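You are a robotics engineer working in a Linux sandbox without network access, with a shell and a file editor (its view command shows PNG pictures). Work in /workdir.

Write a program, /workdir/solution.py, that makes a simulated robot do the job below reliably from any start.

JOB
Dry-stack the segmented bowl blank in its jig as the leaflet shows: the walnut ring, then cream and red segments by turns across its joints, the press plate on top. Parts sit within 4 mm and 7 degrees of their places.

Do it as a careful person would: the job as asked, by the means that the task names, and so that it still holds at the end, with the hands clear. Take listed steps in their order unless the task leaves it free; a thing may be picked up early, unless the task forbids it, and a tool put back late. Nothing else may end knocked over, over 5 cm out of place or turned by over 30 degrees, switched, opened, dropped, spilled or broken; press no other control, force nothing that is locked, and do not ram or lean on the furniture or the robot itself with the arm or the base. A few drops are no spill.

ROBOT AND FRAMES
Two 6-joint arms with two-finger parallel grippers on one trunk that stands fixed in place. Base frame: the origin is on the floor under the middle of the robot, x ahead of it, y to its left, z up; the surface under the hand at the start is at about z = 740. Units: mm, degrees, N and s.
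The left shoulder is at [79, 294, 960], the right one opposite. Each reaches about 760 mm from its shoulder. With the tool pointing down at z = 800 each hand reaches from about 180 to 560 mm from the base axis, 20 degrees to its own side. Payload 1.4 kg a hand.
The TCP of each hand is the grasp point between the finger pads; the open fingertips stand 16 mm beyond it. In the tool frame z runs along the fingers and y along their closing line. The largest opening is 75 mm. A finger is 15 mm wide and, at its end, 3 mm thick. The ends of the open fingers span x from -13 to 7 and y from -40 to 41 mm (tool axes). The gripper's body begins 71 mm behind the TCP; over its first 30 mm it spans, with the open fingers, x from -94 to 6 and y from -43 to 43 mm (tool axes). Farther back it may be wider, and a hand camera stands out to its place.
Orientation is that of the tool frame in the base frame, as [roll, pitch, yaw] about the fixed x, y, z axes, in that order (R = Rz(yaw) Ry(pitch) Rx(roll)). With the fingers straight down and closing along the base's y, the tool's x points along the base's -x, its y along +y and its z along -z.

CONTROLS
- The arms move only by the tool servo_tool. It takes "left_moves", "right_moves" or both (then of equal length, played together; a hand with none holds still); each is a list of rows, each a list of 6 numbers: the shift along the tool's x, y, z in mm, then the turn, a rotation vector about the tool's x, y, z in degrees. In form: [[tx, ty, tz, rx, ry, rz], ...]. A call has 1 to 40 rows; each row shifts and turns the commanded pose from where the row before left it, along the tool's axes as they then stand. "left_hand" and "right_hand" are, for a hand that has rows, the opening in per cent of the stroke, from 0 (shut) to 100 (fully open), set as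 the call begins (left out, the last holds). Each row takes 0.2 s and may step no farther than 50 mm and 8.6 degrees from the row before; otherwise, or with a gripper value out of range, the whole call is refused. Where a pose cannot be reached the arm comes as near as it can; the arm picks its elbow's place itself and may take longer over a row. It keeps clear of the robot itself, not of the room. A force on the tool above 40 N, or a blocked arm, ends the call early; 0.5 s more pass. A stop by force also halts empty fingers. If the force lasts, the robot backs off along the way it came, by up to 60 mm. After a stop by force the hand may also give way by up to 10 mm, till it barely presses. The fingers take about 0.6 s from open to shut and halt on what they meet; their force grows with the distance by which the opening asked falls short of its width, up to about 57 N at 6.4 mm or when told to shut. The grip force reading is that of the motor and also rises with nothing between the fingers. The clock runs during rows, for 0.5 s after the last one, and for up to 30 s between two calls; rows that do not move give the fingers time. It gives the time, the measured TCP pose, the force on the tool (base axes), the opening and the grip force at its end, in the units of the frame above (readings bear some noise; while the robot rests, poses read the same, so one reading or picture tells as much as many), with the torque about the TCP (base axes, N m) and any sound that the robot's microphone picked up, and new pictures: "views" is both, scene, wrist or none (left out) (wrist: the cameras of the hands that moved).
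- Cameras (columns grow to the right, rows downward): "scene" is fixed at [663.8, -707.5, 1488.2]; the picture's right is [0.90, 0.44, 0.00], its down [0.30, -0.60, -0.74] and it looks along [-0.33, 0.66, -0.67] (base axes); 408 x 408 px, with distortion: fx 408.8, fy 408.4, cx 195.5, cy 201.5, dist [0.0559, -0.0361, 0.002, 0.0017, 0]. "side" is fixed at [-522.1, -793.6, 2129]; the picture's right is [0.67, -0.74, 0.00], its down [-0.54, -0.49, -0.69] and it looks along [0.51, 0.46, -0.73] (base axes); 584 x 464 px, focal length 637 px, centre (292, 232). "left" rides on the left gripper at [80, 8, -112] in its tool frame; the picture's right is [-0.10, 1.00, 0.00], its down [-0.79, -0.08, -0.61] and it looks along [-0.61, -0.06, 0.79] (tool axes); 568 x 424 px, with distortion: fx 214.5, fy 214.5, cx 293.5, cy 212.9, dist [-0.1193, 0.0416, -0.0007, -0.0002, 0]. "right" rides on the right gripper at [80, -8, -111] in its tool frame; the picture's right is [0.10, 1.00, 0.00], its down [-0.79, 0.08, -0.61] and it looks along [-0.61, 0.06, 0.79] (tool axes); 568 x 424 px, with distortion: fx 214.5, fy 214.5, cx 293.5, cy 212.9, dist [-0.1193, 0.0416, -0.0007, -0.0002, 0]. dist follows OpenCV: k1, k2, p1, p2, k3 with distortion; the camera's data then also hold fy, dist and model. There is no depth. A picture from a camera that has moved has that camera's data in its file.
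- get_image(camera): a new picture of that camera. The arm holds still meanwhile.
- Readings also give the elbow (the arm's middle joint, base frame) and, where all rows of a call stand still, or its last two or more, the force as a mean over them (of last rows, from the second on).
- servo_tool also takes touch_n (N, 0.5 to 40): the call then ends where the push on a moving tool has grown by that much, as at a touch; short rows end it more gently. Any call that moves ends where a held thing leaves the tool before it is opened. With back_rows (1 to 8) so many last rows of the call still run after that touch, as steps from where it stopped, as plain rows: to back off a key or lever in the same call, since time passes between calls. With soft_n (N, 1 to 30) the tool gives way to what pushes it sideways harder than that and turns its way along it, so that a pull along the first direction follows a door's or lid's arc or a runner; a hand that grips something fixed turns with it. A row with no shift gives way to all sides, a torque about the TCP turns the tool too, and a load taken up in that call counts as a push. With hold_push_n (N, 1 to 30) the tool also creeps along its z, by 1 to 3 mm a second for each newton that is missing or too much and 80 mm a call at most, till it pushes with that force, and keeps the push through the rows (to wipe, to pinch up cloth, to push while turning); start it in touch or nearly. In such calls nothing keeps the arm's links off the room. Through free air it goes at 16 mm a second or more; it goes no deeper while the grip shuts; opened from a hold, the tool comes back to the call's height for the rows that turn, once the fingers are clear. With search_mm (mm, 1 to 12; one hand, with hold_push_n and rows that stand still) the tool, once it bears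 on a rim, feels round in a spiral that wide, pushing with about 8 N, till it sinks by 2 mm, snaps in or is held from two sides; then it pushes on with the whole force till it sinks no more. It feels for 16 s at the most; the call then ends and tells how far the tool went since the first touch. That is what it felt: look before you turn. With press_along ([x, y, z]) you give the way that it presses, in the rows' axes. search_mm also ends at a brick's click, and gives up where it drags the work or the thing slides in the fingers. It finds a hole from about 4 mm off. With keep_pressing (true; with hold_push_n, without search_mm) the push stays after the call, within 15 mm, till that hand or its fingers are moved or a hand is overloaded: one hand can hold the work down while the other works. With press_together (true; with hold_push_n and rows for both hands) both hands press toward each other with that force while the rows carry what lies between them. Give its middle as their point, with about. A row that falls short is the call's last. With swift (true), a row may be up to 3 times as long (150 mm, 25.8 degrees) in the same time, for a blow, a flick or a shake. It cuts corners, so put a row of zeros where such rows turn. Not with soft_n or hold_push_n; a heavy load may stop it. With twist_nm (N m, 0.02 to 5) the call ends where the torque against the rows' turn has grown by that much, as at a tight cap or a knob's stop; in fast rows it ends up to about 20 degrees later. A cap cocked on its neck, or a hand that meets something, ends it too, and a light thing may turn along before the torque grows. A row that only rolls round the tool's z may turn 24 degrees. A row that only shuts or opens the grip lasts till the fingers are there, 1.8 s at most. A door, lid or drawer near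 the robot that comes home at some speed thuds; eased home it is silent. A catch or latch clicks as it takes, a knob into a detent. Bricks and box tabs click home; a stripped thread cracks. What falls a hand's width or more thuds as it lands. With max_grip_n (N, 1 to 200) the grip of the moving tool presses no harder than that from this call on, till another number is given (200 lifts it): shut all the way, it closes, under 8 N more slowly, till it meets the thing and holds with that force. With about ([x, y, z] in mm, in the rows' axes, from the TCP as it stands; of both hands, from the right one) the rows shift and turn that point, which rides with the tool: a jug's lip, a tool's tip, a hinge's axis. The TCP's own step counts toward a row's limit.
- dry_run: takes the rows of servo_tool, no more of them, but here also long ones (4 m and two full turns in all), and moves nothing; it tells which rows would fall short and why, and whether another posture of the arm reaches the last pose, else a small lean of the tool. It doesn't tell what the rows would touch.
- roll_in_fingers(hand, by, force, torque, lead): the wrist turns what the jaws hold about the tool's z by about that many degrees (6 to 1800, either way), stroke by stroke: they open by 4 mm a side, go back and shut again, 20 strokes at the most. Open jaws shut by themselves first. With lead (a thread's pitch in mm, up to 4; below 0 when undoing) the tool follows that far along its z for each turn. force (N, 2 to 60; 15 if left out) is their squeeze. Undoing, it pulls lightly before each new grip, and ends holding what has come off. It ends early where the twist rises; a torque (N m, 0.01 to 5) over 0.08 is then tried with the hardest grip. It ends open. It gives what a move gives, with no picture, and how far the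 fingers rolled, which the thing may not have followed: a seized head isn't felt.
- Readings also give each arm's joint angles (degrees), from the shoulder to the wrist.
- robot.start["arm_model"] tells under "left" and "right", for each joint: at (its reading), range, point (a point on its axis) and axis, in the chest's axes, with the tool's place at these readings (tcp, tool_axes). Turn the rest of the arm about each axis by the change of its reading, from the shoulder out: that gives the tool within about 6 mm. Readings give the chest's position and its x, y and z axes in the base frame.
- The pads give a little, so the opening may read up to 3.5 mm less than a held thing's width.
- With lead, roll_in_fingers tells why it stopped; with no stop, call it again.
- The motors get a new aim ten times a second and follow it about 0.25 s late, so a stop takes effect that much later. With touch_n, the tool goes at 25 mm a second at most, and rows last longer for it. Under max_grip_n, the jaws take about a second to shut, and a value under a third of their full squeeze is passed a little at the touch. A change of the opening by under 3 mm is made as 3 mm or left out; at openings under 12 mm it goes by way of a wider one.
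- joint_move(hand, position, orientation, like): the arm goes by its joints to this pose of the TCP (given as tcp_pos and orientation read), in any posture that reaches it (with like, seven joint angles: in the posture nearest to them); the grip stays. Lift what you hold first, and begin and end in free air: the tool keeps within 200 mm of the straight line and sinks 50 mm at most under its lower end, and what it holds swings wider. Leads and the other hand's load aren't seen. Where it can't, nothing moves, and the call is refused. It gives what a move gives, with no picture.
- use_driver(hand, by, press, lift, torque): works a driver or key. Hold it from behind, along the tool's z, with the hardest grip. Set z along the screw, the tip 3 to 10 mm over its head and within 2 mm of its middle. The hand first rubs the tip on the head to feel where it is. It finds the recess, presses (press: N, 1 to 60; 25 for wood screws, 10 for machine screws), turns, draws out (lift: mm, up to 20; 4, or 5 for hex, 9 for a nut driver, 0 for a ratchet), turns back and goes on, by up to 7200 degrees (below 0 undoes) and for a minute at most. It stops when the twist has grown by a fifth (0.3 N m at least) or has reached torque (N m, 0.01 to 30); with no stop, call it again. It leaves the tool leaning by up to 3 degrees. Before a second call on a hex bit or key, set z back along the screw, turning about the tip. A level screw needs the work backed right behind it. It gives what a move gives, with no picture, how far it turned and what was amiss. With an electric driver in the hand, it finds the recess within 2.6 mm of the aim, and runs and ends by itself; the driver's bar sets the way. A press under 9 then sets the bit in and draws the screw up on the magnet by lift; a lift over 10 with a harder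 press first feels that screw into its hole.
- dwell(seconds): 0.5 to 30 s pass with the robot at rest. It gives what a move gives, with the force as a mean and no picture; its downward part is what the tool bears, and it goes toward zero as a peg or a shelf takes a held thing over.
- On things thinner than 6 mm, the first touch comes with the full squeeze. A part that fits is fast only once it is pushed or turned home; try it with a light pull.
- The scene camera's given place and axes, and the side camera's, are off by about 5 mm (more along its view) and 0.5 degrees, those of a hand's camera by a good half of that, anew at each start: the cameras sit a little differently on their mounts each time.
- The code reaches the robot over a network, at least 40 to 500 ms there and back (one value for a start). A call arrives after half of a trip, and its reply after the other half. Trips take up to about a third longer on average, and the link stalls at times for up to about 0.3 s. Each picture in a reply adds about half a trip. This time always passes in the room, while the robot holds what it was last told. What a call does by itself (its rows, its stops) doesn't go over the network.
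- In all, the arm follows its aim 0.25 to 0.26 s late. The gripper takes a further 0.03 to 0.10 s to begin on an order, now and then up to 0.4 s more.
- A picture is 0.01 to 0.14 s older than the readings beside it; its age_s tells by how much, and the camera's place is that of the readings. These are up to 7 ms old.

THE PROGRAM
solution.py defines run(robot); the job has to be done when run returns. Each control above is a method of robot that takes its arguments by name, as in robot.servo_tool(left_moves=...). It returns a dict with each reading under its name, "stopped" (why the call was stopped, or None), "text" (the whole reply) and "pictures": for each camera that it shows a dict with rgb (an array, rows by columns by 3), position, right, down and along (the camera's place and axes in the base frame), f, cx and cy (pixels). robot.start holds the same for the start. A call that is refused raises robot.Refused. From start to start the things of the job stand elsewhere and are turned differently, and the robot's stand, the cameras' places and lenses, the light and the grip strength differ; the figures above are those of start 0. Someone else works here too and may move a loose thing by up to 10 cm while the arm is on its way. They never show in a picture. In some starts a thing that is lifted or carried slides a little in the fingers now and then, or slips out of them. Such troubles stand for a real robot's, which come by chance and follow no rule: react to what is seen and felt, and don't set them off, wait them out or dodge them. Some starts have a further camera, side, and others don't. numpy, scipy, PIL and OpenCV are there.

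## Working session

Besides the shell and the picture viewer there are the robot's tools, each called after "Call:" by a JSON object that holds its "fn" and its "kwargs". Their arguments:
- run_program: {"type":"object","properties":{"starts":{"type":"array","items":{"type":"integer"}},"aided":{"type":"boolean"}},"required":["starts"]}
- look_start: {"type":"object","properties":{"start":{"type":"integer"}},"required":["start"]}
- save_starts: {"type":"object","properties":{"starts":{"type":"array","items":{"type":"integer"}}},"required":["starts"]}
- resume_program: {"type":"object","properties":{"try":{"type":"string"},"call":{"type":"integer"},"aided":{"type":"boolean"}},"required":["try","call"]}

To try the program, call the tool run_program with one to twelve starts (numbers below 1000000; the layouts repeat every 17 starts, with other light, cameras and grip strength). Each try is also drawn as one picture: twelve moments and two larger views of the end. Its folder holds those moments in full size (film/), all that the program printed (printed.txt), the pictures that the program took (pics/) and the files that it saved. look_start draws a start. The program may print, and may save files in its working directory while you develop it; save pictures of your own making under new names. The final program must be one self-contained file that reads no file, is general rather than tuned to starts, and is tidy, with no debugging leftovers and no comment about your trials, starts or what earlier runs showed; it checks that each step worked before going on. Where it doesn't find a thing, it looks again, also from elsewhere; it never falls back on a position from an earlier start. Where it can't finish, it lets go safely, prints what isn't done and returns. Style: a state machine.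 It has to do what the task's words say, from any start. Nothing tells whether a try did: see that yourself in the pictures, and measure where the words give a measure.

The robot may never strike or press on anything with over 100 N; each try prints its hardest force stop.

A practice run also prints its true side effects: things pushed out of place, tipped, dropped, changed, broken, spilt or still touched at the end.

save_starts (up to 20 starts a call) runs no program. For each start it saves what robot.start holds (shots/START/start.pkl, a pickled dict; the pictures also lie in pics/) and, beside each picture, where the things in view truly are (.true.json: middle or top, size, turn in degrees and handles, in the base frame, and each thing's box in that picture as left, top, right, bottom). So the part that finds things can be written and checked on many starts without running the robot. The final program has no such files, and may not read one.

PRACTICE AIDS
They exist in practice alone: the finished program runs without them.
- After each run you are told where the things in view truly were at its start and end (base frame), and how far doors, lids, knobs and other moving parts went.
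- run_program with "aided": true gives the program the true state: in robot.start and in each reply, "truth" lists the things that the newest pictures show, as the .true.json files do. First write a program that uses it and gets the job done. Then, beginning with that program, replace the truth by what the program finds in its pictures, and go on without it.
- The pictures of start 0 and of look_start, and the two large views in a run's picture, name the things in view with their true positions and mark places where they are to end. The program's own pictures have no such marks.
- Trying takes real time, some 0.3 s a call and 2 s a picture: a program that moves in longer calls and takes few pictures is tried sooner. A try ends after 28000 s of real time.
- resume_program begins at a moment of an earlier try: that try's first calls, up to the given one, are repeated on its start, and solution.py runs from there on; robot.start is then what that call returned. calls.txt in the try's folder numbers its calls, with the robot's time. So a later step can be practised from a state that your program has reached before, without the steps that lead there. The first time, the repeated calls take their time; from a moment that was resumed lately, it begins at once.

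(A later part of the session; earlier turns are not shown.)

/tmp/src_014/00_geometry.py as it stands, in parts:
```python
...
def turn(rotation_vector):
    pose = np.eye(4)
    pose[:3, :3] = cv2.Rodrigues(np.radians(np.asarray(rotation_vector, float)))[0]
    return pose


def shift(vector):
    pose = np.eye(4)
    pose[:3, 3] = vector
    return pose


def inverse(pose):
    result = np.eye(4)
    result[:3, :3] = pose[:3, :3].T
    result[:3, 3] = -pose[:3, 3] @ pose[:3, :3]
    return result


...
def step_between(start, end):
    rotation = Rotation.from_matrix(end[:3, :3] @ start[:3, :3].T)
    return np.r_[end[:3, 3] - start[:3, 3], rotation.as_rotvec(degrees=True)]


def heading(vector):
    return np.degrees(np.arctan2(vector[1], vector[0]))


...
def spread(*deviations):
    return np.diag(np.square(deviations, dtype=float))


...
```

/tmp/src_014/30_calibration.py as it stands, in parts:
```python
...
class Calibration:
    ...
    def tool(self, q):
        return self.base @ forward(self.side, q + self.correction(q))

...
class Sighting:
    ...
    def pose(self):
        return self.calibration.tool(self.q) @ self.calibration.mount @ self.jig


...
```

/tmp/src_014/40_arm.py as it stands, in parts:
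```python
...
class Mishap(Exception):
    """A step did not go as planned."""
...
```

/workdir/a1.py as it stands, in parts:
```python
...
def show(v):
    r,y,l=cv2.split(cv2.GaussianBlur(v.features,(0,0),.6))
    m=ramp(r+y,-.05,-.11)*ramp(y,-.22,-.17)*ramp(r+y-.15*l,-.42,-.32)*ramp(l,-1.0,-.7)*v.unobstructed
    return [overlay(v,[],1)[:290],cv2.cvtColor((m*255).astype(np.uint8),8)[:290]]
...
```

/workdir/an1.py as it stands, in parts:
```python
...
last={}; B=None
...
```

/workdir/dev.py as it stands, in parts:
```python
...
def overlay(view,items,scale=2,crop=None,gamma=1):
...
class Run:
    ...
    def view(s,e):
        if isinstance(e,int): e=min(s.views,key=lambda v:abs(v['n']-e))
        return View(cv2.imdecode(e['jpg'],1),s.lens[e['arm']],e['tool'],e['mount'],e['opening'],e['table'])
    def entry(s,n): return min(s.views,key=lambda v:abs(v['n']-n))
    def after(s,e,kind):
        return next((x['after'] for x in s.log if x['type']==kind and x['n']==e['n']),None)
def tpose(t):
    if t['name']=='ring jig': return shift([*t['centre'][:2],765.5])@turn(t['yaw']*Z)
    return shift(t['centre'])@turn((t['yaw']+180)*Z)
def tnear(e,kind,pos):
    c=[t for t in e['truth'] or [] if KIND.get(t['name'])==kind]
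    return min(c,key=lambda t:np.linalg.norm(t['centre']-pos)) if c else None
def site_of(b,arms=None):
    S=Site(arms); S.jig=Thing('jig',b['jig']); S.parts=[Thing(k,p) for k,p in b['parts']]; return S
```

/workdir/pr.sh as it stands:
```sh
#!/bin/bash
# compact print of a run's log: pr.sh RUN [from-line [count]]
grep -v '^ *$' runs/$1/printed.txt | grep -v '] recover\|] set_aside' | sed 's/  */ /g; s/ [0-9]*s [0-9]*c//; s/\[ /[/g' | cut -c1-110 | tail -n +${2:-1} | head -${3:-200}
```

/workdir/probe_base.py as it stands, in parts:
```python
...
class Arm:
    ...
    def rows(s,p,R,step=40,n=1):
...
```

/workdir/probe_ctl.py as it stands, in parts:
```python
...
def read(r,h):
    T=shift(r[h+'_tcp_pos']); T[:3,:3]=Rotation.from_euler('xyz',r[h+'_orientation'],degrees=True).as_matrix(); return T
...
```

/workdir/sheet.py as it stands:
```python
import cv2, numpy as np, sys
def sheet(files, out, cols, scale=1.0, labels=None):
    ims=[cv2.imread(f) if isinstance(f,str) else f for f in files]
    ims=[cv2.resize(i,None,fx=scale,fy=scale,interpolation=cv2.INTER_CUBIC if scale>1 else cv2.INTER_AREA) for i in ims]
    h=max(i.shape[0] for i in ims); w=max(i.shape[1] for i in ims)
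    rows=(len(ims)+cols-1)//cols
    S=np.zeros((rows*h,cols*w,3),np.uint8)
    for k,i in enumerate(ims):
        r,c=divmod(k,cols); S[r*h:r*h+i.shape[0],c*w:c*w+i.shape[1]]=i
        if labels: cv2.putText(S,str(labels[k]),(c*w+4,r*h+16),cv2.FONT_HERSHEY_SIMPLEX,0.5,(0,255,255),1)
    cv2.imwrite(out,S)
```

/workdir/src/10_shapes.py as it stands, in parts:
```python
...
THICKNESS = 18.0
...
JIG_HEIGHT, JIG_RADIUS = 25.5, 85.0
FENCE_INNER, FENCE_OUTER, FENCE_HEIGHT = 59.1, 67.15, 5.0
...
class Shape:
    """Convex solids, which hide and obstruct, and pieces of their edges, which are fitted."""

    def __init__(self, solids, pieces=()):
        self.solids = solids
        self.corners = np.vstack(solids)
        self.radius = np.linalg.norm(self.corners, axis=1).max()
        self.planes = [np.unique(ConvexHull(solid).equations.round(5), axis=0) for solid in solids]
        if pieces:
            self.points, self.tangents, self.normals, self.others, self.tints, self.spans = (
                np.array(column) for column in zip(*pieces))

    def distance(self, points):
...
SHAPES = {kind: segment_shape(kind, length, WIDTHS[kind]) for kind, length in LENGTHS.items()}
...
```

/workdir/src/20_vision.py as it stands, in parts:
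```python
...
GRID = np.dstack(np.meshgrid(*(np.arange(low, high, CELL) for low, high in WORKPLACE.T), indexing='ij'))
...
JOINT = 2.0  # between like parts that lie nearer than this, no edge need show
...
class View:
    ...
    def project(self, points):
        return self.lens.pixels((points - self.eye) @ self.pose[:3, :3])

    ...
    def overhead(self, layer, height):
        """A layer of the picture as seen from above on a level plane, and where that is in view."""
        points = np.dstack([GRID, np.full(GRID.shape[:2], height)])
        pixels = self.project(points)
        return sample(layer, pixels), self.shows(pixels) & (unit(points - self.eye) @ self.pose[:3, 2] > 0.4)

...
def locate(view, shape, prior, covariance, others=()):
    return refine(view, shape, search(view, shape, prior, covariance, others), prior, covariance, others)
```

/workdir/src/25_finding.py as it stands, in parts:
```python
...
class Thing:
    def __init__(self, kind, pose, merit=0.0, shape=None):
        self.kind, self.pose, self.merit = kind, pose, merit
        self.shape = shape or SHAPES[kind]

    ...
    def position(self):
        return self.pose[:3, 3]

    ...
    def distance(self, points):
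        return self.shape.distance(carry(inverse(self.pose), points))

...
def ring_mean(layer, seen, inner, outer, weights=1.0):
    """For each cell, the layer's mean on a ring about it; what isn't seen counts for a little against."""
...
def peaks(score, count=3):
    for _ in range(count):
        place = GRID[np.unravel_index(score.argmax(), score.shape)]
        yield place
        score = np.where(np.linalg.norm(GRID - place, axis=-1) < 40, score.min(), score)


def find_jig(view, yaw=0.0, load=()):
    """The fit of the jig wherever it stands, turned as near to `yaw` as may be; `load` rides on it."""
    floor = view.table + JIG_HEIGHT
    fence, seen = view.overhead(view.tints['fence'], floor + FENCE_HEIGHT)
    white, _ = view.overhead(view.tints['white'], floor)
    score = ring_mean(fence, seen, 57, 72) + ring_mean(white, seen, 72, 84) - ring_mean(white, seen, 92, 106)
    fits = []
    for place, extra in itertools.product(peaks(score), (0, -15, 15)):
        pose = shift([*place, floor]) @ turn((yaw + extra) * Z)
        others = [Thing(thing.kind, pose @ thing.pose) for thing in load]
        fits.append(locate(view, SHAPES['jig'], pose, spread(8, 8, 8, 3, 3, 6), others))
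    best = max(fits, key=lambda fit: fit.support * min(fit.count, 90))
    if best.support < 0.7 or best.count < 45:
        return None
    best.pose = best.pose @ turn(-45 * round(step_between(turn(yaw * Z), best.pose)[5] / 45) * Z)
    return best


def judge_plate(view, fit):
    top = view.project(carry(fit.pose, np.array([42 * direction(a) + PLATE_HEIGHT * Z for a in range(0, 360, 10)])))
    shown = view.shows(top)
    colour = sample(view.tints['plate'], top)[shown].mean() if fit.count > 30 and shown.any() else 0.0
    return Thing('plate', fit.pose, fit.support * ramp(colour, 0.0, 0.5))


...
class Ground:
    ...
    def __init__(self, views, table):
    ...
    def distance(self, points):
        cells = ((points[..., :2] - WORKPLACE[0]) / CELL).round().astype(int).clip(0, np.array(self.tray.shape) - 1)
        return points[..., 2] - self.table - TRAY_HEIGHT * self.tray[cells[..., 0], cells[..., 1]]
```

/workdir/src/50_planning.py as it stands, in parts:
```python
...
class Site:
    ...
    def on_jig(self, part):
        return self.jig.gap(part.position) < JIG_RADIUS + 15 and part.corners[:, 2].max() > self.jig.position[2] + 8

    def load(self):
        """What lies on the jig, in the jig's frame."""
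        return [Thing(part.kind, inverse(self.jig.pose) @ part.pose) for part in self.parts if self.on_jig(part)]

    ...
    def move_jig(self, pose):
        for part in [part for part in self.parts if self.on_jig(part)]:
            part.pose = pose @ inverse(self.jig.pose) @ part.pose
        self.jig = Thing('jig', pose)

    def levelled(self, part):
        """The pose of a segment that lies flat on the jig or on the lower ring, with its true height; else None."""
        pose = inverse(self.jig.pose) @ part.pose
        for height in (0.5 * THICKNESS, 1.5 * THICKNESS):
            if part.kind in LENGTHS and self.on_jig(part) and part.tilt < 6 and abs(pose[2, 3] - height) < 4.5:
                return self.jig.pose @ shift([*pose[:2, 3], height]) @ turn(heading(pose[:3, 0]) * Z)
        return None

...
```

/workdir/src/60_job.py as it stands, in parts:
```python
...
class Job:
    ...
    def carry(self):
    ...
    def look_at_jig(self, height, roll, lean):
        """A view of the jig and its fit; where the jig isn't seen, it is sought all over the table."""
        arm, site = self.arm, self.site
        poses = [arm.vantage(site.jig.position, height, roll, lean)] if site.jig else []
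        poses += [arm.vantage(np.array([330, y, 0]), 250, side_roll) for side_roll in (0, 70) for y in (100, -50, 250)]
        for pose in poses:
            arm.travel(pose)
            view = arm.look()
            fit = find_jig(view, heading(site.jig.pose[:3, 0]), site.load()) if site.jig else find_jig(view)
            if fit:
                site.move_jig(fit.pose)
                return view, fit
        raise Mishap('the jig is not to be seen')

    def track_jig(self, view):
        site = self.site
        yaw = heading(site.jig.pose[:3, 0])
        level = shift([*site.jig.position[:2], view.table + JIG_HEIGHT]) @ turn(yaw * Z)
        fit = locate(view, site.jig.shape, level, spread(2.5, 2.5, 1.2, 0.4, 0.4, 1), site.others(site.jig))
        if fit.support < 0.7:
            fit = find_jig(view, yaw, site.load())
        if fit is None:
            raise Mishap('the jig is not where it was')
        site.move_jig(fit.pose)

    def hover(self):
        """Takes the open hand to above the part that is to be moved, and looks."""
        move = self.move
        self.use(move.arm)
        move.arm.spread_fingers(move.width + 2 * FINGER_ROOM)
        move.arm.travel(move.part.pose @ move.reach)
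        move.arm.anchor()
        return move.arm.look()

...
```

View /workdir/runs/015_start12/film.png

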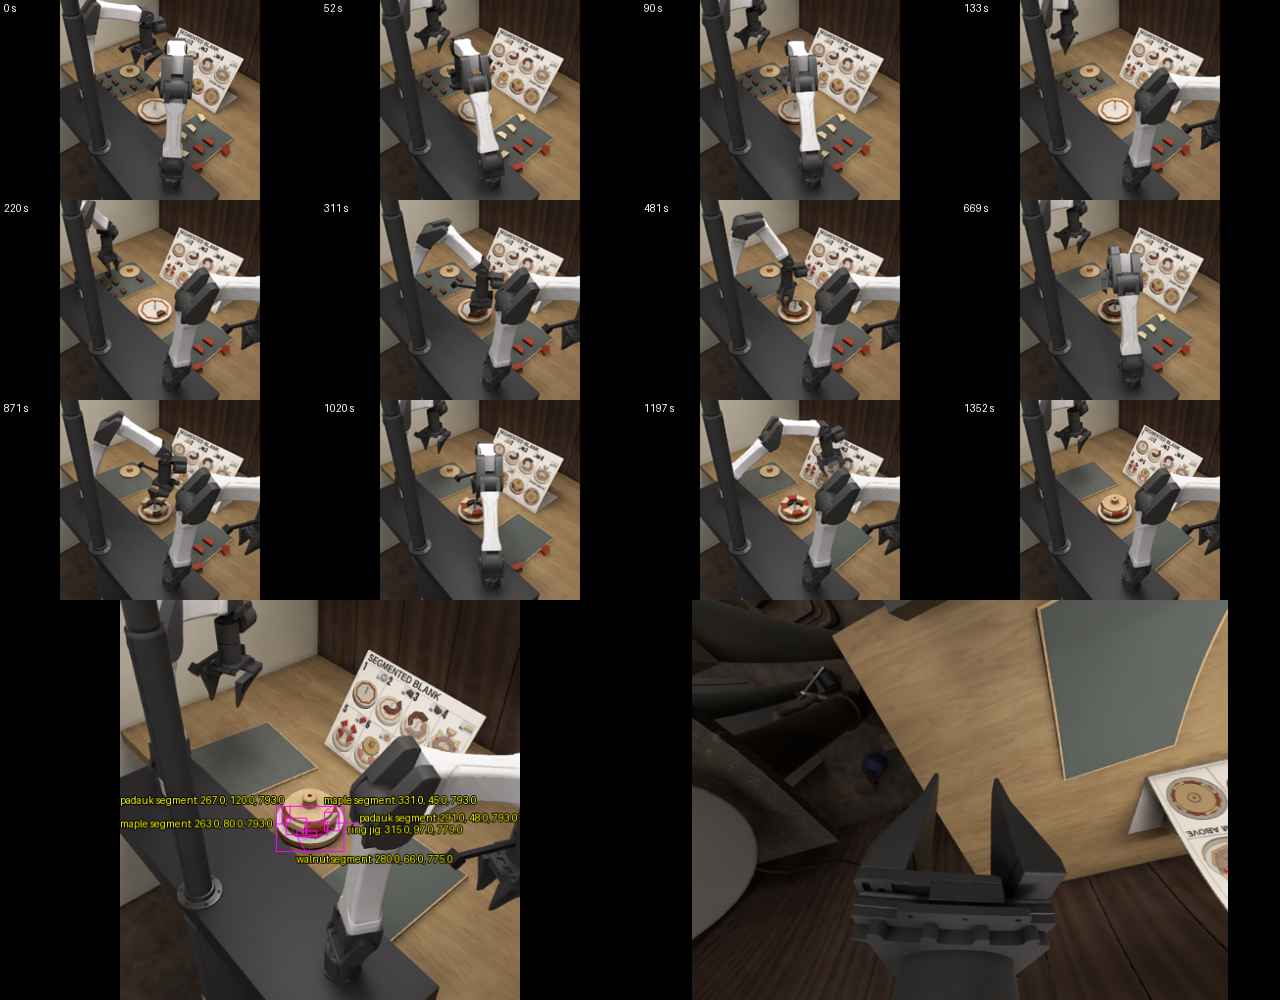

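```bash
cd /workdir; ./pr.sh 015_start0 18 | sed 's/inspect miss/im/; s/lean /l/; s/tilt /t/; s/cost /c/'; echo; ./pr.sh 015_start11 20 | sed 's/inspect miss/im/; s/lean /l/; s/tilt /t/; s/cost /c/'
```

```text
grip: the fingers do not hold the walnut part
[289] verify walnut worst [1.4 0.1 0.1 1.3]
[314] survey [('walnut', 8), ('cream', 4), ('red', 4), ('plate', 1)] merit 0.78
[314] plan walnut [330.9 496.1 758.4] t0 left c2.0 l10 -> jig [32.5 -32.5 9. ]
[339] im [-0.6 -0.7 -0.2 0.3]
[347] verify cream worst [1.3 0.1 0.1 1.4]
[347] plan cream [405.5 -185.3 758.4] t0 right c0.7 l10 -> jig [-49.2 -20.4 27. ]
[376] im [0.3 0.2 0. -0.1]
[376] plan cream [537.3 -156.9 758.4] t1 right c1.4 l20 -> jig [-20.4 49.2 27. ]
[406] im [0.2 0.3 0.2 0.1]
[413] verify cream worst [1.9 0.2 0.1 1.4]
[413] plan cream [315.9 -211.4 758.4] t0 right c2.2 l10 -> jig [20.4 -49.2 27. ]
[461] im [-0. 0.5 1.1 -0.1]
[468] verify cream worst [1.7 0.1 0.1 1.4]
[468] plan cream [471.9 -157.9 758.4] t1 right c1.5 l10 -> spot [358. -23. 749.4]
[487] plan cream [358.3 -23.2 750.3] t0 left c0.7 l10 -> jig [49.2 20.4 27. ]
[514] im [-1. 1.6 -0.2 0.6]
[523] verify red worst [2.1 0.2 0.2 1.4]
[523] plan red [534.2 -290.4 758.4] t2 right c0.5 l10 -> jig [-49.2 20.4 27. ]
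fit_segment: the part is blocked on its way
[578] survey [('walnut', 8), ('cream', 4), ('red', 4), ('plate', 1)] merit 0.78
[578] plan red [310.4 -304.5 758.4] t1 right c0.7 l10 -> jig [-49.2 20.4 27. ]
[613] im [1.7 -1.2 0.2 -0.3]
[613] plan red [326. 41.1 749.4] t1 left c0.4 l10 -> jig [20.4 49.2 27. ]
[638] im [-0.9 -0.8 0.1 -0.1]
[638] plan red [474. -261.2 758.4] t2 right c0.6 l10 -> jig [-20.4 -49.2 27. ]
[671] im [-0.2 0.7 0. 1.9]
[671] plan red [390.4 -358.7 749.4] t1 right c2.9 l30 -> jig [49.2 -20.4 27. ]
[720] im [0.2 0.3 -0.7 0.1]
[731] verify red worst [4.1 0.4 0.3 2.1]
[731] plan red [507.7 53.1 791.9] t0 left c1.8 l0 -> jig [49.2 -20.4 27. ]
[761] im [0.3 -0.2 0.3 -0.2]
verify: a cream part is not where it was
verify: a red part is not where it was
verify: a cream part is not where it was
verify: a walnut part is not where it was
verify: a walnut part is not where it was
[770] verify walnut worst [6.1 0.3 0.4 2.1]
[854] survey [('walnut', 6), ('cream', 4), ('red', 4), ('plate', 1)] merit 0.78
[854] plan red [461.9 117.4 795. ] t1 left c0.7 l10 -> spot [325. 49. 749.4]
[874] plan cream [498.8 99.6 794.2] t1 left c0.7 l10 -> spot [358. -23. 749.4]
[893] plan cream [484.1 16.9 793.4] t0 left c1.5 l0 -> spot [286. -14. 749.4]
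[910] plan cream [423.1 107.2 793.4] t1 left c0.7 l10 -> spot [271. 103. 749.4]
[927] plan red [446.5 9.5 792.3] t0 left c1.1 l10 -> spot [343. 127. 749.4]
plan: no part that is needed next can be taken to its place
[952] verify walnut worst [2. 0.3 0.1 1.6]
[1002] survey [('walnut', 8), ('cream', 4), ('red', 4), ('plate', 1)] merit 0.72
[1002] plan walnut [476. 107. 778.3] t1 left c1.3 l0 -> spot [421. -59. 749.4]
[1006] plan walnut [441.5 111.9 774.5] t0 left c2.6 l10 -> jig [-0. 45.9 9. ]
[1032] im [0.7 0.4 0. -0.6]
[1039] verify cream worst [2.1 0.4 0.2 1.4]
[1039] plan cream [268.5 102.1 749.4] t1 left c0.1 l0 -> jig [-20.4 49.2 27. ]
[1067] im [2.3 -0.3 0. 0.5]
[1067] plan cream [286.3 -14. 749.4] t1 left c0.2 l0 -> jig [20.4 -49.2 27. ]
[1097] im [0.4 -0. 0.1 0.1]
[1097] plan cream [359.1 -20.7 749.4] t1 left c0.7 l10 -> jig [49.2 20.4 27. ]
[1142] im [0.8 0.4 -0.2 -0.4]
[1151] verify red worst [2.4 0.2 0.1 1.4]
[1151] plan red [325.5 51.2 749.4] t1 left c0.4 l10 -> jig [20.4 49.2 27. ]
[1180] im [1.6 0.7 0.3 -0.1]
[1180] plan red [344. 126.3 749.4] t1 left c0.4 l10 -> jig [-20.4 -49.2 27. ]
[1210] im [-0.8 1. -0.1 -0.7]
[1221] verify plate worst [1.8 0.3 0.2 1.4]
[1221] plan plate [555.8 445.6 749.4] t1 left c0.1 l0 -> jig [0. 0. 36.]
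[1242] fit_plate 
[1248] im [-0.1 -0.2 -0.9 20.2]
[1259] verify None worst [1.8 1.9 0.5 1.4]
The blank is stacked and the press plate is on.
[1260] finish 

[275] plan cream [330.3 -47.2 757.2] t2 left c0.2 l0 -> jig [20.4 -49.2 27. ]
[299] im [0.6 -0.3 -0.9 -0.2]
[306] verify cream worst [2.3 0.4 0.8 1.6]
[306] plan cream [394.3 -46.5 757.2] t1 left c0.7 l0 -> jig [-49.2 -20.4 27. ]
carry: the part lies askew in the fingers
[351] survey [('walnut', 8), ('cream', 4), ('red', 4), ('plate', 1)] merit 0.82
[351] plan cream [301. 71.2 748.2] t1 left c0.7 l10 -> jig [49.2 20.4 27. ]
[384] im [0.8 -0. 0.6 -0.1]
[391] verify cream worst [2.4 0.3 0.4 1.7]
[391] plan cream [458.2 -45.7 757.2] t3 right c1.2 l10 -> jig [-49.2 -20.4 27. ]
[428] im [0.2 0.9 -0.9 -0. ]
[435] verify cream worst [2. 0.2 0.3 1.1]
[435] plan cream [526. -69.6 757.2] t1 left c3.2 l30 -> jig [-20.4 49.2 27. ]
[468] im [-2.1 1.3 -0.2 1.8]
[477] verify cream worst [2.8 0.2 0.2 1.4]
[477] plan cream [381.1 175.2 791.5] t0 left c0.1 l0 -> jig [-20.4 49.2 27. ]
[500] im [0.6 -0.2 -0.1 -0.5]
[509] verify red worst [2.4 0.2 0.1 1.1]
[509] plan red [510.9 -135.5 757.2] t1 right c1.4 l20 -> jig [-49.2 20.4 27. ]
[541] im [-0.1 -0.3 -0.2 -0.2]
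[550] verify red worst [2.8 1.1 0.4 1.1]
[550] plan red [393.7 -132.3 757.2] t1 left c1.9 l20 -> jig [49.2 -20.4 27. ]
[581] im [0.2 0.3 -0.4 -0.2]
[591] verify cream worst [3.3 0.2 0.2 1.2]
[591] plan red [358.3 141.3 791.5] t0 left c0.7 l10 -> spot [271. 115. 748.2]
[608] plan cream [361.1 100.9 791.1] t0 right c0.9 l10 -> jig [-49.2 -20.4 27. ]
[654] im [1.4 -1.1 2.5 0.1]
[661] verify red worst [2.2 0.3 0.2 1.1]
[661] plan red [271.7 114.8 746.8] t1 left c1.5 l10 -> jig [20.4 49.2 27. ]
[694] im [0.8 -0.7 0.3 0.5]
[694] plan red [462. -198.3 757.2] t1 right c1.3 l20 -> jig [-49.2 20.4 27. ]
[731] im [-0.9 0.3 -0.1 0.8]
[731] plan red [260.8 -105.3 749.5] t90 left c0.3 l90 -> spot [331. -38. 766.1]
[736] plan red [259.7 -106.7 752.4] t90 left c0.2 l90 -> spot [331. -38. 766.3]
[754] plan red [337.1 -30.1 756.8] t0 left c0.5 l10 -> jig [-20.4 -49.2 27. ]
[790] im [-0.9 0. -0.3 0.3]
[799] verify cream worst [4.3 0.2 0.2 1.5]
[799] plan red [462.9 114.3 791.8] t0 left c0.6 l0 -> spot [343. -38. 757.2]
[817] plan cream [434.5 84.8 791.8] t0 left c0.4 l0 -> jig [20.4 -49.2 27. ]
[848] im [-0.4 1.3 -0. 0.2]
[857] verify red worst [1.8 0.2 0.1 1.1]
[857] plan red [342.5 -37.9 756.9] t0 left c0.2 l0 -> jig [49.2 -20.4 27. ]
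[883] im [0.2 0.8 -0.1 -0. ]
[892] verify plate worst [2. 0.2 0.2 1.1]
[892] plan plate [540. 499.7 748.2] t0 left c0.5 l10 -> jig [0. -0. 36.]
[907] fit_plate 
[911] im [0.5 -0.3 -0.8 -0.1]
[920] verify None worst [2. 1.2 0.2 1.1]
The blank is stacked and the press plate is on.
[921] finish 
```

```bash
cd /workdir; cat > chk7.py <<'EOF'
from dev import *
# jig fit errors vs truth per view (look_at_jig / track_jig), with load count
for name in sys.argv[3:]:
    R=Run(name); print(name)
    for x in R.log:
        if x['type'] in('look_at_jig','track_jig') and int(sys.argv[1])<=x['n']<=int(sys.argv[2]) and x['after']['jig'] is not None:
            e=R.entry(x['n']); S=site_of(x['after']); J=tnear(e,'jig',S.jig.position)
            if J is None: continue
            Jt=tpose(J); Jt=Jt@turn(45*round(step_between(Jt,S.jig.pose)[5]/45)*Z); m=step_between(Jt,S.jig.pose)
            if abs(m[5])>1 or np.hypot(*m[3:5])>.8 or abs(m[2])>3 or np.hypot(*m[:2])>4: print('  ',x['n'],e['state'],e['arm'][0],len(S.load()),m.round(1))
EOF
python chk7.py 40 2000 015_start0 015_start11 015_start12 | head -50
```

```text
015_start0
   391 fit_segment r 10 [-0.9  1.6  1.9  0.8  0.2 -0.1]
   406 inspect r 10 [ 0.7  1.4  1.1  0.2  0.2 -1.1]
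   425 carry r 11 [12.  10.4 11.   1.2 -0.8 -0.1]
   671 inspect r 15 [-1.5  0.8 -0.6 -0.2  0.3 -1.2]
   704 fit_segment r 16 [-0.1  1.6  1.1 -0.   0.  -2. ]
   712 fit_segment r 16 [-0.2  1.8  1.4 -0.   0.1 -2. ]
   720 inspect r 16 [ 0.8  0.7  1.3 -0.  -0.   1.4]
   729 verify r 16 [-0.7  0.9  0.   0.3 -0.5 -1.9]
   766 verify l 16 [240.4  27.4  -1.    2.8   1.  -11.6]
   770 verify l 16 [-0.7  1.6  1.4  0.2 -0.8  2.1]
   775 survey l 11 [-0.2  1.   0.1  0.  -0.7  2. ]
   788 survey r 11 [ 0.   2.3  1.2 -0.   0.1 -1.2]
   802 survey r 11 [-0.7  0.8 -0.4  0.4 -0.1 -2.2]
   817 survey l 11 [-0.9  1.   2.1  0.4 -1.3 -2. ]
   845 survey r 11 [-1.8  1.3 -0.2  0.2 -0.  -2.4]
   980 survey r 9 [ 1.4  3.8  3.7  0.3 -0.1 -0.1]
   1248 inspect l 17 [-0.9  1.5 -0.   0.4 -0.3  5.7]
   1255 verify l 17 [-1.2  1.   1.6  0.4 -0.8 -0.5]
   1259 verify l 17 [-0.4  1.   1.3  0.3 -0.8  0.1]
015_start11
   273 verify l 8 [ 0.5 -0.6 -1.2 -0.1 -1.3  0.3]
   304 verify l 9 [ 0.5 -0.3 -1.1 -0.2 -1.3  0.3]
   389 verify l 10 [ 0.6 -0.3 -1.  -0.2 -1.8  0.3]
   453 fit_segment l 12 [ 0.5 -0.5 -0.6  0.2 -0.  -1.2]
   461 fit_segment l 12 [ 0.9 -0.7 -0.7  0.1 -0.2  1.3]
   475 verify l 12 [ 0.5 -1.1 -0.4  0.  -0.3 -1. ]
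   534 fit_segment r 13 [ 0.2  0.4 -0.6  0.2 -0.   1.3]
   541 inspect r 13 [ 0.9 -0.3 -0.9  0.4  0.   2.2]
   548 verify r 13 [-1.9 -1.  -0.6 -0.5 -0.3  2.2]
   719 fit_segment r 15 [ 0.3  0.1 -0.1  0.3  0.3 -1.3]
   790 inspect l 16 [ 0.9 -0.4 -0.6 -0.2 -0.7 -1.9]
   793 verify l 16 [ 0.9 -0.4  0.4 -1.7 -0.2 -0. ]
   797 verify l 16 [ 1.  -0.5 -0.   0.1 -0.2 -1.1]
   886 verify l 16 [ 0.7 -0.4 -0.3 -0.9  0.1  0.2]
   888 verify l 16 [273.  253.6  -0.5   2.1   0.6   9.1]
   914 verify l 17 [ 0.7 -0.6 -0.  -1.2  0.   0.1]
015_start12
   620 inspect l 16 [  0.3   1.5   1.1  -0.3   0.  -22. ]
   625 verify l 16 [350.4 -61.3  -7.5   1.2  -3.    3.2]
   659 verify l 16 [355.9 -60.3  -7.8  -2.   -1.6   4.2]
   685 inspect l 17 [346.3 195.3 -21.6  -1.6  -6.1  -1. ]
   690 verify l 17 [355.7 -48.9  -0.6   3.4   1.9  -1.5]
```

```bash
cd /workdir; cat src/30_calibration.py | sed -n 1,45p; grep -n "def spread" -A6 src/00_geometry.py
```

```text
# ------------------------------------------------------------- calibration

NOMINAL_TABLE = 740.0
JOINT_PLAY = np.array([0.14, 0.06, 0.06, 0.08, 0.08, 0.08])


class Calibration:
    """How an arm and its camera truly lie.

    The values are the joints' offsets (6), the error of the TCP at a middle
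    pose (3), the tilt of the arm's base (2) and the error of the camera's mount (6).
    """

    TYPICAL = np.r_[0, 0.75, 0.15, np.zeros(7), -0.65, np.zeros(6)]
    DEVIATIONS = np.array([0.5, 0.4, 0.6, 2.5, 2.5, 2.5, 2, 2, 2, 0.3, 0.3, 2.5, 2.5, 2.5, 0.25, 0.25, 0.15])

    def __init__(self, side, given_mount):
        self.side, self.given_mount = side, given_mount
        self.middle = hand_pose([400, 300 * side, 820], 0)
        self.middle_joints = backward(side, self.middle)
        self.mount_prior = np.zeros(6), np.diag(1 / self.DEVIATIONS[11:])
        self.adopt(self.TYPICAL)

    def adopt(self, values):
        self.values = values.copy()
        self.mount = moved(self.given_mount, values[11:])
        self.base = turn([*values[9:11], 0])
        self.base[:3, 3] = self.middle[:3, 3] + values[6:9] - self.tool(self.middle_joints)[:3, 3]

    def correction(self, q):
        """The joints' offsets, and the sag of the wrist under the gripper's weight."""
        sag = np.zeros_like(q)
        sag[..., 3] = 0.5 * np.sin(np.radians(q[..., 1:4].sum(-1)))
        sag[..., 4] = 0.38 * np.cos(np.radians(q[..., 4]))
        return self.values[:6] + sag

    def tool(self, q):
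        return self.base @ forward(self.side, q + self.correction(q))

    def joints(self, poses):
        """The joint readings at which the tool truly has these poses."""
        true = backward(self.side, inverse(self.base) @ poses)
        return true - self.correction(true - self.correction(true))
75:def spread(*deviations):
76-    return np.diag(np.square(deviations, dtype=float))
77-
78-
79-# -------------------------------------------------------------- kinematics
80-
81-FINGERS_DOWN = turn(180 * Y)
```

```bash
cd /workdir; python - <<'EOF'
p='src/10_shapes.py'; s=open(p).read()
s=s.replace("""    def __init__(self, solids, pieces=()):
        self.solids = solids
""","""    def __init__(self, solids, pieces):
        self.solids, self.pieces = solids, pieces
""")
s=s.replace("""        if pieces:
            self.points, self.tangents, self.normals, self.others, self.tints, self.spans = (
                np.array(column) for column in zip(*pieces))
""","""        self.points, self.tangents, self.normals, self.others, self.tints, self.spans = map(np.array, zip(*pieces))
""")
open(p,'w').write(s)

p='src/25_finding.py'; s=open(p).read()
a=s.index("def find_jig(view"); b=s.index("def judge_plate(")
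s=s[:a]+'''def loaded_jig(load):
    """One shape of the jig and of the parts on it, which are given in the jig's frame."""
    solids, pieces = list(SHAPES['jig'].solids), list(SHAPES['jig'].pieces)
    for part in load:
        solids += [carry(part.pose, solid) for solid in part.shape.solids]
        points = carry(part.pose, part.shape.points)
        gaps = np.min([np.full(len(points), np.inf), *(other.distance(points) for other in load
                                                       if other.kind == part.kind and other is not part)], 0)
        for k in np.flatnonzero(gaps > JOINT)[::3]:
            _, *directions, tint, span = part.shape.pieces[k]
            pieces.append((points[k], *(directions @ part.pose[:3, :3].T), tint, span))
    return Shape(solids, pieces)


def find_jig(view, shape, doubt, last=None):
    """The fit of the jig, anywhere or not far from its last pose, turned as it was as nearly as may be."""
    floor, yaw = view.table + JIG_HEIGHT, 0.0 if last is None else heading(last[:3, 0])
    fence, seen = view.overhead(view.tints['fence'], floor + FENCE_HEIGHT)
    white, _ = view.overhead(view.tints['white'], floor)
    score = ring_mean(fence, seen, 57, 72) + ring_mean(white, seen, 72, 84) - ring_mean(white, seen, 92, 106)
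    if last is not None:
        score -= 10 * (np.linalg.norm(GRID - last[:2, 3], axis=-1) > 125)
    fits = [locate(view, shape, shift([*place, floor]) @ turn((yaw + extra) * Z), doubt)
            for place, extra in itertools.product(peaks(score), (0, -15, 15))]
    best = max(fits, key=lambda fit: fit.support * min(fit.count, 90))
    if best.support < 0.7 or best.count < 45:
        return None
    best.pose = best.pose @ turn(-45 * round(step_between(turn(yaw * Z), best.pose)[5] / 45) * Z)
    return best


'''+s[b:]
open(p,'w').write(s)
EOF
cat > chk8.py <<'EOF'
from dev import *
# tracks the jig through the logged views with true (noisy) load; usage: mode yawsd runs
rng=np.random.default_rng(0); mode=sys.argv[1]; ysd=float(sys.argv[2]); rows=[]
for name in sys.argv[3:]:
    R=Run(name); last=None
    for x in R.log:
        if x['type'] not in('look_at_jig','track_jig') or x['n']<260: continue
        e=R.entry(x['n']); S=site_of(e['before']); J=tnear(e,'jig',S.jig.position)
        if J is None or np.hypot(*(J['centre'][:2]-S.jig.position[:2]))>30: continue
        Jt=tpose(J); Jt=Jt@turn(45*round(step_between(Jt,S.jig.pose)[5]/45)*Z); v=R.view(e); B=e['before']
        held=S.parts[B['part']] if B['hold'] is not None else None
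        if held: held.pose=v.tool@B['hold']
        load=[Thing(p.kind,inverse(S.jig.pose)@p.pose) for p in S.parts if S.on_jig(p) and p is not held]
        prior=shift([*(Jt[:2,3]+rng.normal(0,1,2)),v.table+JIG_HEIGHT])@turn(heading(Jt[:3,0])*Z); t0=time.time()
        D=spread(2.5,2.5,1.2,.4,.4,ysd); O=[held] if held else []
        if mode=='c': f=locate(v,loaded_jig(load),prior,D,O)
        else: f=locate(v,SHAPES['jig'],prior,D,O+[Thing(p.kind,prior@p.pose) for p in load])
        m=step_between(Jt,f.pose); h=np.full(6,np.nan)
        if held and e['state']=='fit_segment':
            t=tnear(e,held.kind,held.position); A=R.after(e,'take_aim')
            if t and np.linalg.norm(t['centre']-held.position)<8: h=step_between(inverse(Jt)@tpose(t),inverse(f.pose)@v.tool@A['hold'])
        rows.append((len(load),e['arm']=='left',f.support,f.count,*m,*h[:3],time.time()-t0,x['n']))
A=np.array(rows)
for lo,hi in((8,8),(9,12),(13,16),(17,17)):
    B=A[(A[:,0]>=lo)&(A[:,0]<=hi)]
    print(lo,hi,len(B),'sup',np.percentile(B[:,2],[0,5,50]),'n',np.percentile(B[:,3],[0,50]),'sd',B[:,4:10].std(0),'held rms',np.sqrt(np.nanmean(B[:,10:13]**2,0)),'t',B[:,13].mean().round(2))
EOF
(python chk8.py c 1 015_start0 015_start11 015_start12; python chk8.py c .05 015_start0 015_start11 015_start12) > /tmp/a.txt 2>&1 & (python chk8.py j 1 015_start0 015_start11 015_start12;python chk8.py j .05 015_start0 015_start11 015_start12) > /tmp/b.txt 2>&1; wait; cat /tmp/a.txt /tmp/b.txt | grep -v 'Warn\|print'
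```

```text
8 8 21 sup [0.87 0.88 0.94] n [126. 162.] sd [0.61 0.89 0.61 0.1  0.15 0.21] held rms [0.6  0.62 1.65] t 0.14
9 12 132 sup [0.24 0.82 0.92] n [106. 160.] sd [0.64 0.98 0.9  0.21 0.18 0.27] held rms [0.58 0.74 1.43] t 0.15
13 16 126 sup [0.67 0.8  0.93] n [ 56.  160.5] sd [0.68 0.71 0.75 0.2  0.29 0.41] held rms [1.02 1.35 1.65] t 0.15
17 17 10 sup [0.92 0.92 0.95] n [ 78. 127.] sd [0.75 0.9  0.7  0.14 0.11 0.25] held rms [nan nan nan] t 0.12
8 8 21 sup [0.87 0.89 0.93] n [126. 162.] sd [0.6  0.89 0.6  0.11 0.15 0.01] held rms [0.57 0.73 1.69] t 0.13
9 12 132 sup [0.25 0.82 0.92] n [106. 160.] sd [0.64 0.98 0.91 0.21 0.18 0.02] held rms [0.58 0.78 1.41] t 0.14
13 16 126 sup [0.65 0.79 0.92] n [ 56. 160.] sd [0.68 0.71 0.74 0.19 0.27 0.02] held rms [0.84 1.11 1.63] t 0.14
17 17 10 sup [0.92 0.92 0.95] n [ 77. 127.] sd [0.75 0.93 0.71 0.15 0.11 0.01] held rms [nan nan nan] t 0.12
8 8 21 sup [0.93 0.94 0.99] n [ 83. 109.] sd [0.61 0.91 0.6  0.11 0.16 0.17] held rms [0.62 0.65 1.33] t 0.11
9 12 132 sup [0.32 0.83 0.97] n [56. 85.] sd [0.62 0.98 0.88 0.14 0.18 0.3 ] held rms [0.8  0.84 1.06] t 0.1
13 16 126 sup [0.79 0.9  0.99] n [17. 63.] sd [0.68 0.72 0.71 0.1  0.14 0.38] held rms [0.68 0.8  1.3 ] t 0.09
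17 17 10 sup [0.95 0.96 1.  ] n [19.  54.5] sd [0.67 0.81 0.48 0.07 0.09 0.24] held rms [nan nan nan] t 0.08
8 8 21 sup [0.93 0.94 0.99] n [ 84. 109.] sd [0.61 0.91 0.59 0.11 0.16 0.01] held rms [0.57 0.77 1.44] t 0.11
9 12 132 sup [0.32 0.84 0.97] n [56.  84.5] sd [0.63 0.98 0.88 0.15 0.14 0.  ] held rms [0.62 0.84 1.07] t 0.09
13 16 126 sup [0.76 0.9  0.99] n [17. 63.] sd [0.68 0.72 0.72 0.1  0.14 0.  ] held rms [0.76 1.08 1.3 ] t 0.08
17 17 10 sup [0.95 0.95 1.  ] n [19.  54.5] sd [0.67 0.81 0.49 0.07 0.09 0.  ] held rms [nan nan nan] t 0.07
```

```bash
cd /workdir; cp /tmp/src_014/10_shapes.py /tmp/x.py; python - <<'EOF'
p='src/10_shapes.py'; s=open(p).read()
s=s.replace("self.solids, self.pieces = solids, pieces","self.solids = solids")
open(p,'w').write(s)
p='src/25_finding.py'; s=open(p).read()
a=s.index("def loaded_jig(load)"); b=s.index("def judge_plate(")
s=s[:a]+'''def find_jig(view, last=None, load=()):
    """The fit of the jig, anywhere or round its last pose and turned nearly as it was; `load` rides on it."""
    floor, yaw = view.table + JIG_HEIGHT, 0.0 if last is None else heading(last[:3, 0])
    fence, seen = view.overhead(view.tints['fence'], floor + FENCE_HEIGHT)
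    white, _ = view.overhead(view.tints['white'], floor)
    score = ring_mean(fence, seen, 57, 72) + ring_mean(white, seen, 72, 84) - ring_mean(white, seen, 92, 106)
    if load:
        score -= 10 * (np.linalg.norm(GRID - last[:2, 3], axis=-1) > 125)
    fits = []
    for place, extra in itertools.product(peaks(score), (0, -15, 15)):
        pose = shift([*place, floor]) @ turn((yaw + extra) * Z)
        others = [Thing(thing.kind, pose @ thing.pose) for thing in load]
        doubt = spread(6, 6, 2, 0.6, 0.6, 6) if load else spread(8, 8, 8, 3, 3, 6)
        fits.append(locate(view, SHAPES['jig'], pose, doubt, others))
    best = max(fits, key=lambda fit: fit.support * min(fit.count, 90))
    if best.support < 0.75 or best.count < 45:
        return None
    best.pose = best.pose @ turn(-45 * round(step_between(turn(yaw * Z), best.pose)[5] / 45) * Z)
    return best


'''+s[b:]
open(p,'w').write(s)
p='src/50_planning.py'; s=open(p).read()
s=s.replace("""    def levelled(self, part):
""","""    def track_jig(self, view):
        \"\"\"The fit of the jig where it stood, or else round there. Under the upper ring its fence tells no yaw.\"\"\"
        level = shift([*self.jig.position[:2], view.table + JIG_HEIGHT]) @ turn(heading(self.jig.pose[:3, 0]) * Z)
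        yaw_doubt = 0.05 if any(part.position[2] > THICKNESS for part in self.load()) else 1.0
        fit = locate(view, self.jig.shape, level, spread(2.5, 2.5, 1.2, 0.4, 0.4, yaw_doubt), self.others(self.jig))
        if fit.support < 0.7:
            fit = find_jig(view, level, self.load())
        if fit:
            self.move_jig(fit.pose)
        return fit

    def levelled(self, part):
""")
open(p,'w').write(s)
p='src/60_job.py'; s=open(p).read()
a=s.index("    def track_jig(self, view):"); b=s.index("    def hover(self):")
s=s[:a]+'''    def track_jig(self, view):
        if not self.site.track_jig(view):
            raise Mishap('the jig is not where it was')

'''+s[b:]
s=s.replace("""            fit = find_jig(view, heading(site.jig.pose[:3, 0]), site.load()) if site.jig else find_jig(view)
""","""            fit = site.track_jig(view) if self.calibrated else find_jig(view, site.jig and site.jig.pose)
""")
open(p,'w').write(s)
EOF
python an1.py 015_start0 275 283 | cut -c1-130; python - <<'EOF'
from dev import *
R=Run('015_start0')
for e in R.views:
    if 50<e['n']<300 and e['state'] in('survey','approach'):
        t=tnear(e,'walnut',np.array([325,505,758]))
        if t and np.linalg.norm(t['centre']-np.array([325,505,758]))<40: print(e['n'],e['state'],t['centre'],t['yaw'],end=' | ')
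print()
for x in R.log:
    if x['type']=='state' and 274<=x['n']<=283 and x['after']['part'] is not None: T=x['after']['parts'][x['after']['part']][1]; print(x['name'],T[:3,3],heading(T[:3,0]))
EOF
```

```text
275 appro 3 [446.8  71.6 874.3] dq [ 0.  -0.   0.  -0.1  0.1  0. ] Fz -1 
276 appro 25 [381.7 510.4 844.8] dq [-61.3 -14.   31.4 -17.7   1.3 -25.1] Fz 0 
277 appro 0 [381.8 510.1 844.8] dq [ 0. -0.  0. -0. -0.  0.] Fz -1 
279 grip 7 [382.5 508.8 798.4] dq [ 0.   3.8  4.8 -8.9 -0.4 -0.1] Fz 0 
280 grip 7 [383. 509. 772.] dq [ 0.   2.9  1.5 -4.5  0.   0. ] Fz 0 
281 grip 6 [383.1 509.  772.1] dq [ 0.  0. -0.  0.  0.  0.] Fz -1 
282 recov 14 [-350.6 -330.7   53.8   -0.     0.4   -5.4] dq [ 0.1 -6.9 -6.1 13.1 -0.1  0. ] Fz 0 
283 verif 3 [382.6 508.5 845.2] dq [-0.1 -0.  -0.   0.   0.   0. ] Fz -1 
51 survey [320.0, 512.0, 758.0] -50.0 | 53 survey [320.0, 512.0, 758.0] -50.0 | 57 approach [320.0, 512.0, 758.0] -50.0 | 94 approach [320.0, 512.0, 758.0] -50.0 | 118 approach [320.0, 512.0, 758.0] -50.0 | 149 approach [320.0, 512.0, 758.0] -50.0 | 182 approach [320.0, 512.0, 758.0] -50.0 | 207 approach [320.0, 512.0, 758.0] -50.0 | 247 approach [320.0, 512.0, 758.0] -50.0 | 292 survey [334.0, 496.0, 758.0] 58.0 | 295 survey [334.0, 496.0, 758.0] 58.0 | 297 survey [334.0, 496.0, 758.0] 58.0 | 299 survey [334.0, 496.0, 758.0] 58.0 | 
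inspect [465.95  20.25 775.28] -165.81178140965113
plan [382.5  512.14 758.37] -125.40670795938783
approach [384.37 511.52 756.68] -125.60315342113913
grip [384.37 511.52 756.68] -125.60315342113913
```

```bash
cd /workdir; python an1.py 015_start0 532 548 | cut -c1-130; python an1.py 015_start11 310 322 | cut -c1-130
```

```text
532 grip 7 [ 530.1 -288.1  791.5] dq [ 0.1 -2.3 -1.   3.8 -0.   0. ] Fz -1 
533 carry 8 [-343.6 -172.7   46.3    0.8    1.7  177. ] dq [-0.  -4.5 -6.1 10.8 -0.   0. ] Fz -2 
534 carry 40 [-0.1  1.6 46.6  0.3  0.2  0. ] dq [  49.6   11.4  -21.3    0.7  -16.7 -133. ] Fz -1 
535 carry 1 [-0.5  0.1 47.4  0.2  0.2 -0.1] dq [-0.1  0.1 -0.3  0.2  0.1 -0. ] Fz -1 
   aim [-1.8 -0.7 46.4 -0.2  0.1  0.2] true [-318.9 -113.3  -34.5    8.5] q [ 48.  56.  50.  63.  82. -31.]
537 fit_s 6 [-1.8  9.7 17.3  0.3  0.5 -0.1] dq [ 1.  -0.1  6.8 -6.3 -0.   1.3] Fz -2 
538 fit_s 2 [ 0.3  7.7 26.4 -0.3 -0.5 -0.1] dq [-0.1 -1.1 -0.1  0.1 -0.1 -0.1] Fz 0 
539 fit_s 2 [-0.1  9.  24.5  0.2 -0.2  0. ] dq [ 0.   0.4 -0.4  0.5 -0.3 -0.1] Fz -2 
540 fit_s 2 [ 0.7  8.9 23.6  0.1 -0.3  0. ] dq [ 0.1  0.1  0.1 -0.3  0.   0.1] Fz -1 
541 fit_s 8 [ 0.6  9.1  5.9  0.  -0.4 -0. ] dq [ 0.1  0.7  2.8 -3.6  0.   0.1] Fz -1 
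   aim [ 1.7  9.4  6.   0.1 -0.6  0.2] true [-318.9 -113.3  -34.5    8.5] q [ 49.  56.  59.  53.  81. -29.]
543 fit_s 2 [-0.2  9.   6.1 -0.  -0.1  0.1] dq [ 0.   0.  -0.1  0.4  0.4 -0. ] Fz 0 
544 fit_s 6 [ 2.  -1.   9.6 -0.3 -0.3 -0. ] dq [-0.8  1.7 -4.   2.1  0.  -0.6] Fz 1 
545 carry 7 [75.2 34.1 88.6  0.2 -0.6 82.2] dq [-0.1 -1.2 -5.9  7.1  0.   0. ] Fz -2 
546 carry 20 [ 0.4  1.  88.5  0.1  0.   0.2] dq [  2.5 -19.5  34.4 -12.6  13.   83.6] Fz -1 
   aim [ 1.   1.3 87.7  0.2 -0.9  0.2] true [ 143.2 -298.6    7.8   90.8] q [51. 37. 83. 50. 95. 54.]
548 set_a 9 [-0.2  1.7 22.8  0.2  0.2  0.1] dq [ -0.1   6.3   5.1 -10.7  -0.8   0. ] Fz 0 
311 grip 8 [391.4 -45.2 794.4] dq [  0.4   0.5  11.  -11.6  -0.6  -0. ] Fz 0 
312 grip 7 [392.9 -46.9 771.9] dq [ 0.   1.3  2.6 -4.5  0.1 -0. ] Fz 0 
313 grip 2 [391.7 -45.8 768.6] dq [ 0.   0.   0.8 -0.6  0.   0. ] Fz -1 
314 grip 6 [393.3 -47.8 772.6] dq [-0.   0.2 -1.3  0.8 -0.1 -0. ] Fz 0 
315 grip 6 [391.1 -44.5 792.2] dq [-0.1 -1.4 -1.7  3.9 -0.  -0. ] Fz -1 
316 carry 8 [-149.3   43.2   45.8    0.1    0.7  -20.5] dq [ -0.1  -1.1 -10.5  11.5   0.   -0.2] Fz 1 
317 carry 15 [-2.2 -0.5 47.2 -0.1  0.3  0.2] dq [-12.8 -32.8  58.6 -25.4   0.4   7.9] Fz 0 
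   aim [-2.2 -0.5 47.2 -0.1  0.3  0.2] true [ 0.8 -1.8 43.5  0.5] q [ 37.  32.  93.  53.  92. -25.]
319 carry 23 [-0.9 -2.2 89.4 -0.4  0.2  0.2] dq [ 16.1 -13.9  20.7  -6.9  -0.5 -71.2] Fz 0 
   aim [-5.5 -1.9 91.1 -0.4 -0.5  0.2] true [ 4.3 -2.  85.5  0.8] q [ 53.  18. 114.  46.  91. -96.]
321 set_a 9 [-1.2  0.9 21.5  0.1  0.1 -0.2] dq [ -1.    9.1   5.9 -14.4  -0.6  -1.4] Fz -2 
322 set_a 9 [-0.4 -0.3  4.6  0.2  0.1 -0.1] dq [-0.1  3.   0.3 -3.2  0.   0. ] Fz 4 
```

```bash
cd /workdir; cat > show3.py <<'EOF'
from dev import *
# crops round the held/target part with belief before (red) and after (green)
ims=[]
for a in sys.argv[1:]:
    name,n=a.split(':'); R=Run(name); e=R.entry(int(n)); v=R.view(e); B=e['before']; k,T=B['parts'][B['part']]
    if B['hold'] is not None: T=v.tool@B['hold']
    A=R.after(e,'take_aim') or next(x['after'] for x in R.log if x['type']=='state' and x['n']>=e['n'])
    items=[(SHAPES[k],T,(0,0,255))]
    if A['part'] is not None: items.append((SHAPES[k],A['parts'][A['part']][1],(0,255,0)))
    ims.append(overlay(v,items,4,(v.project(T[None,:3,3])[0],65),0.9))
rows=[np.hstack(ims[i:i+3]+[np.zeros_like(ims[0])]*(3-len(ims[i:i+3]))) for i in range(0,len(ims),3)]
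cv2.imwrite('v/show.png',np.vstack(rows))
EOF
python show3.py 015_start11:310 015_start11:318 015_start11:320 015_start0:425 015_start0:712 015_start12:682
```

```text
(no output)
```

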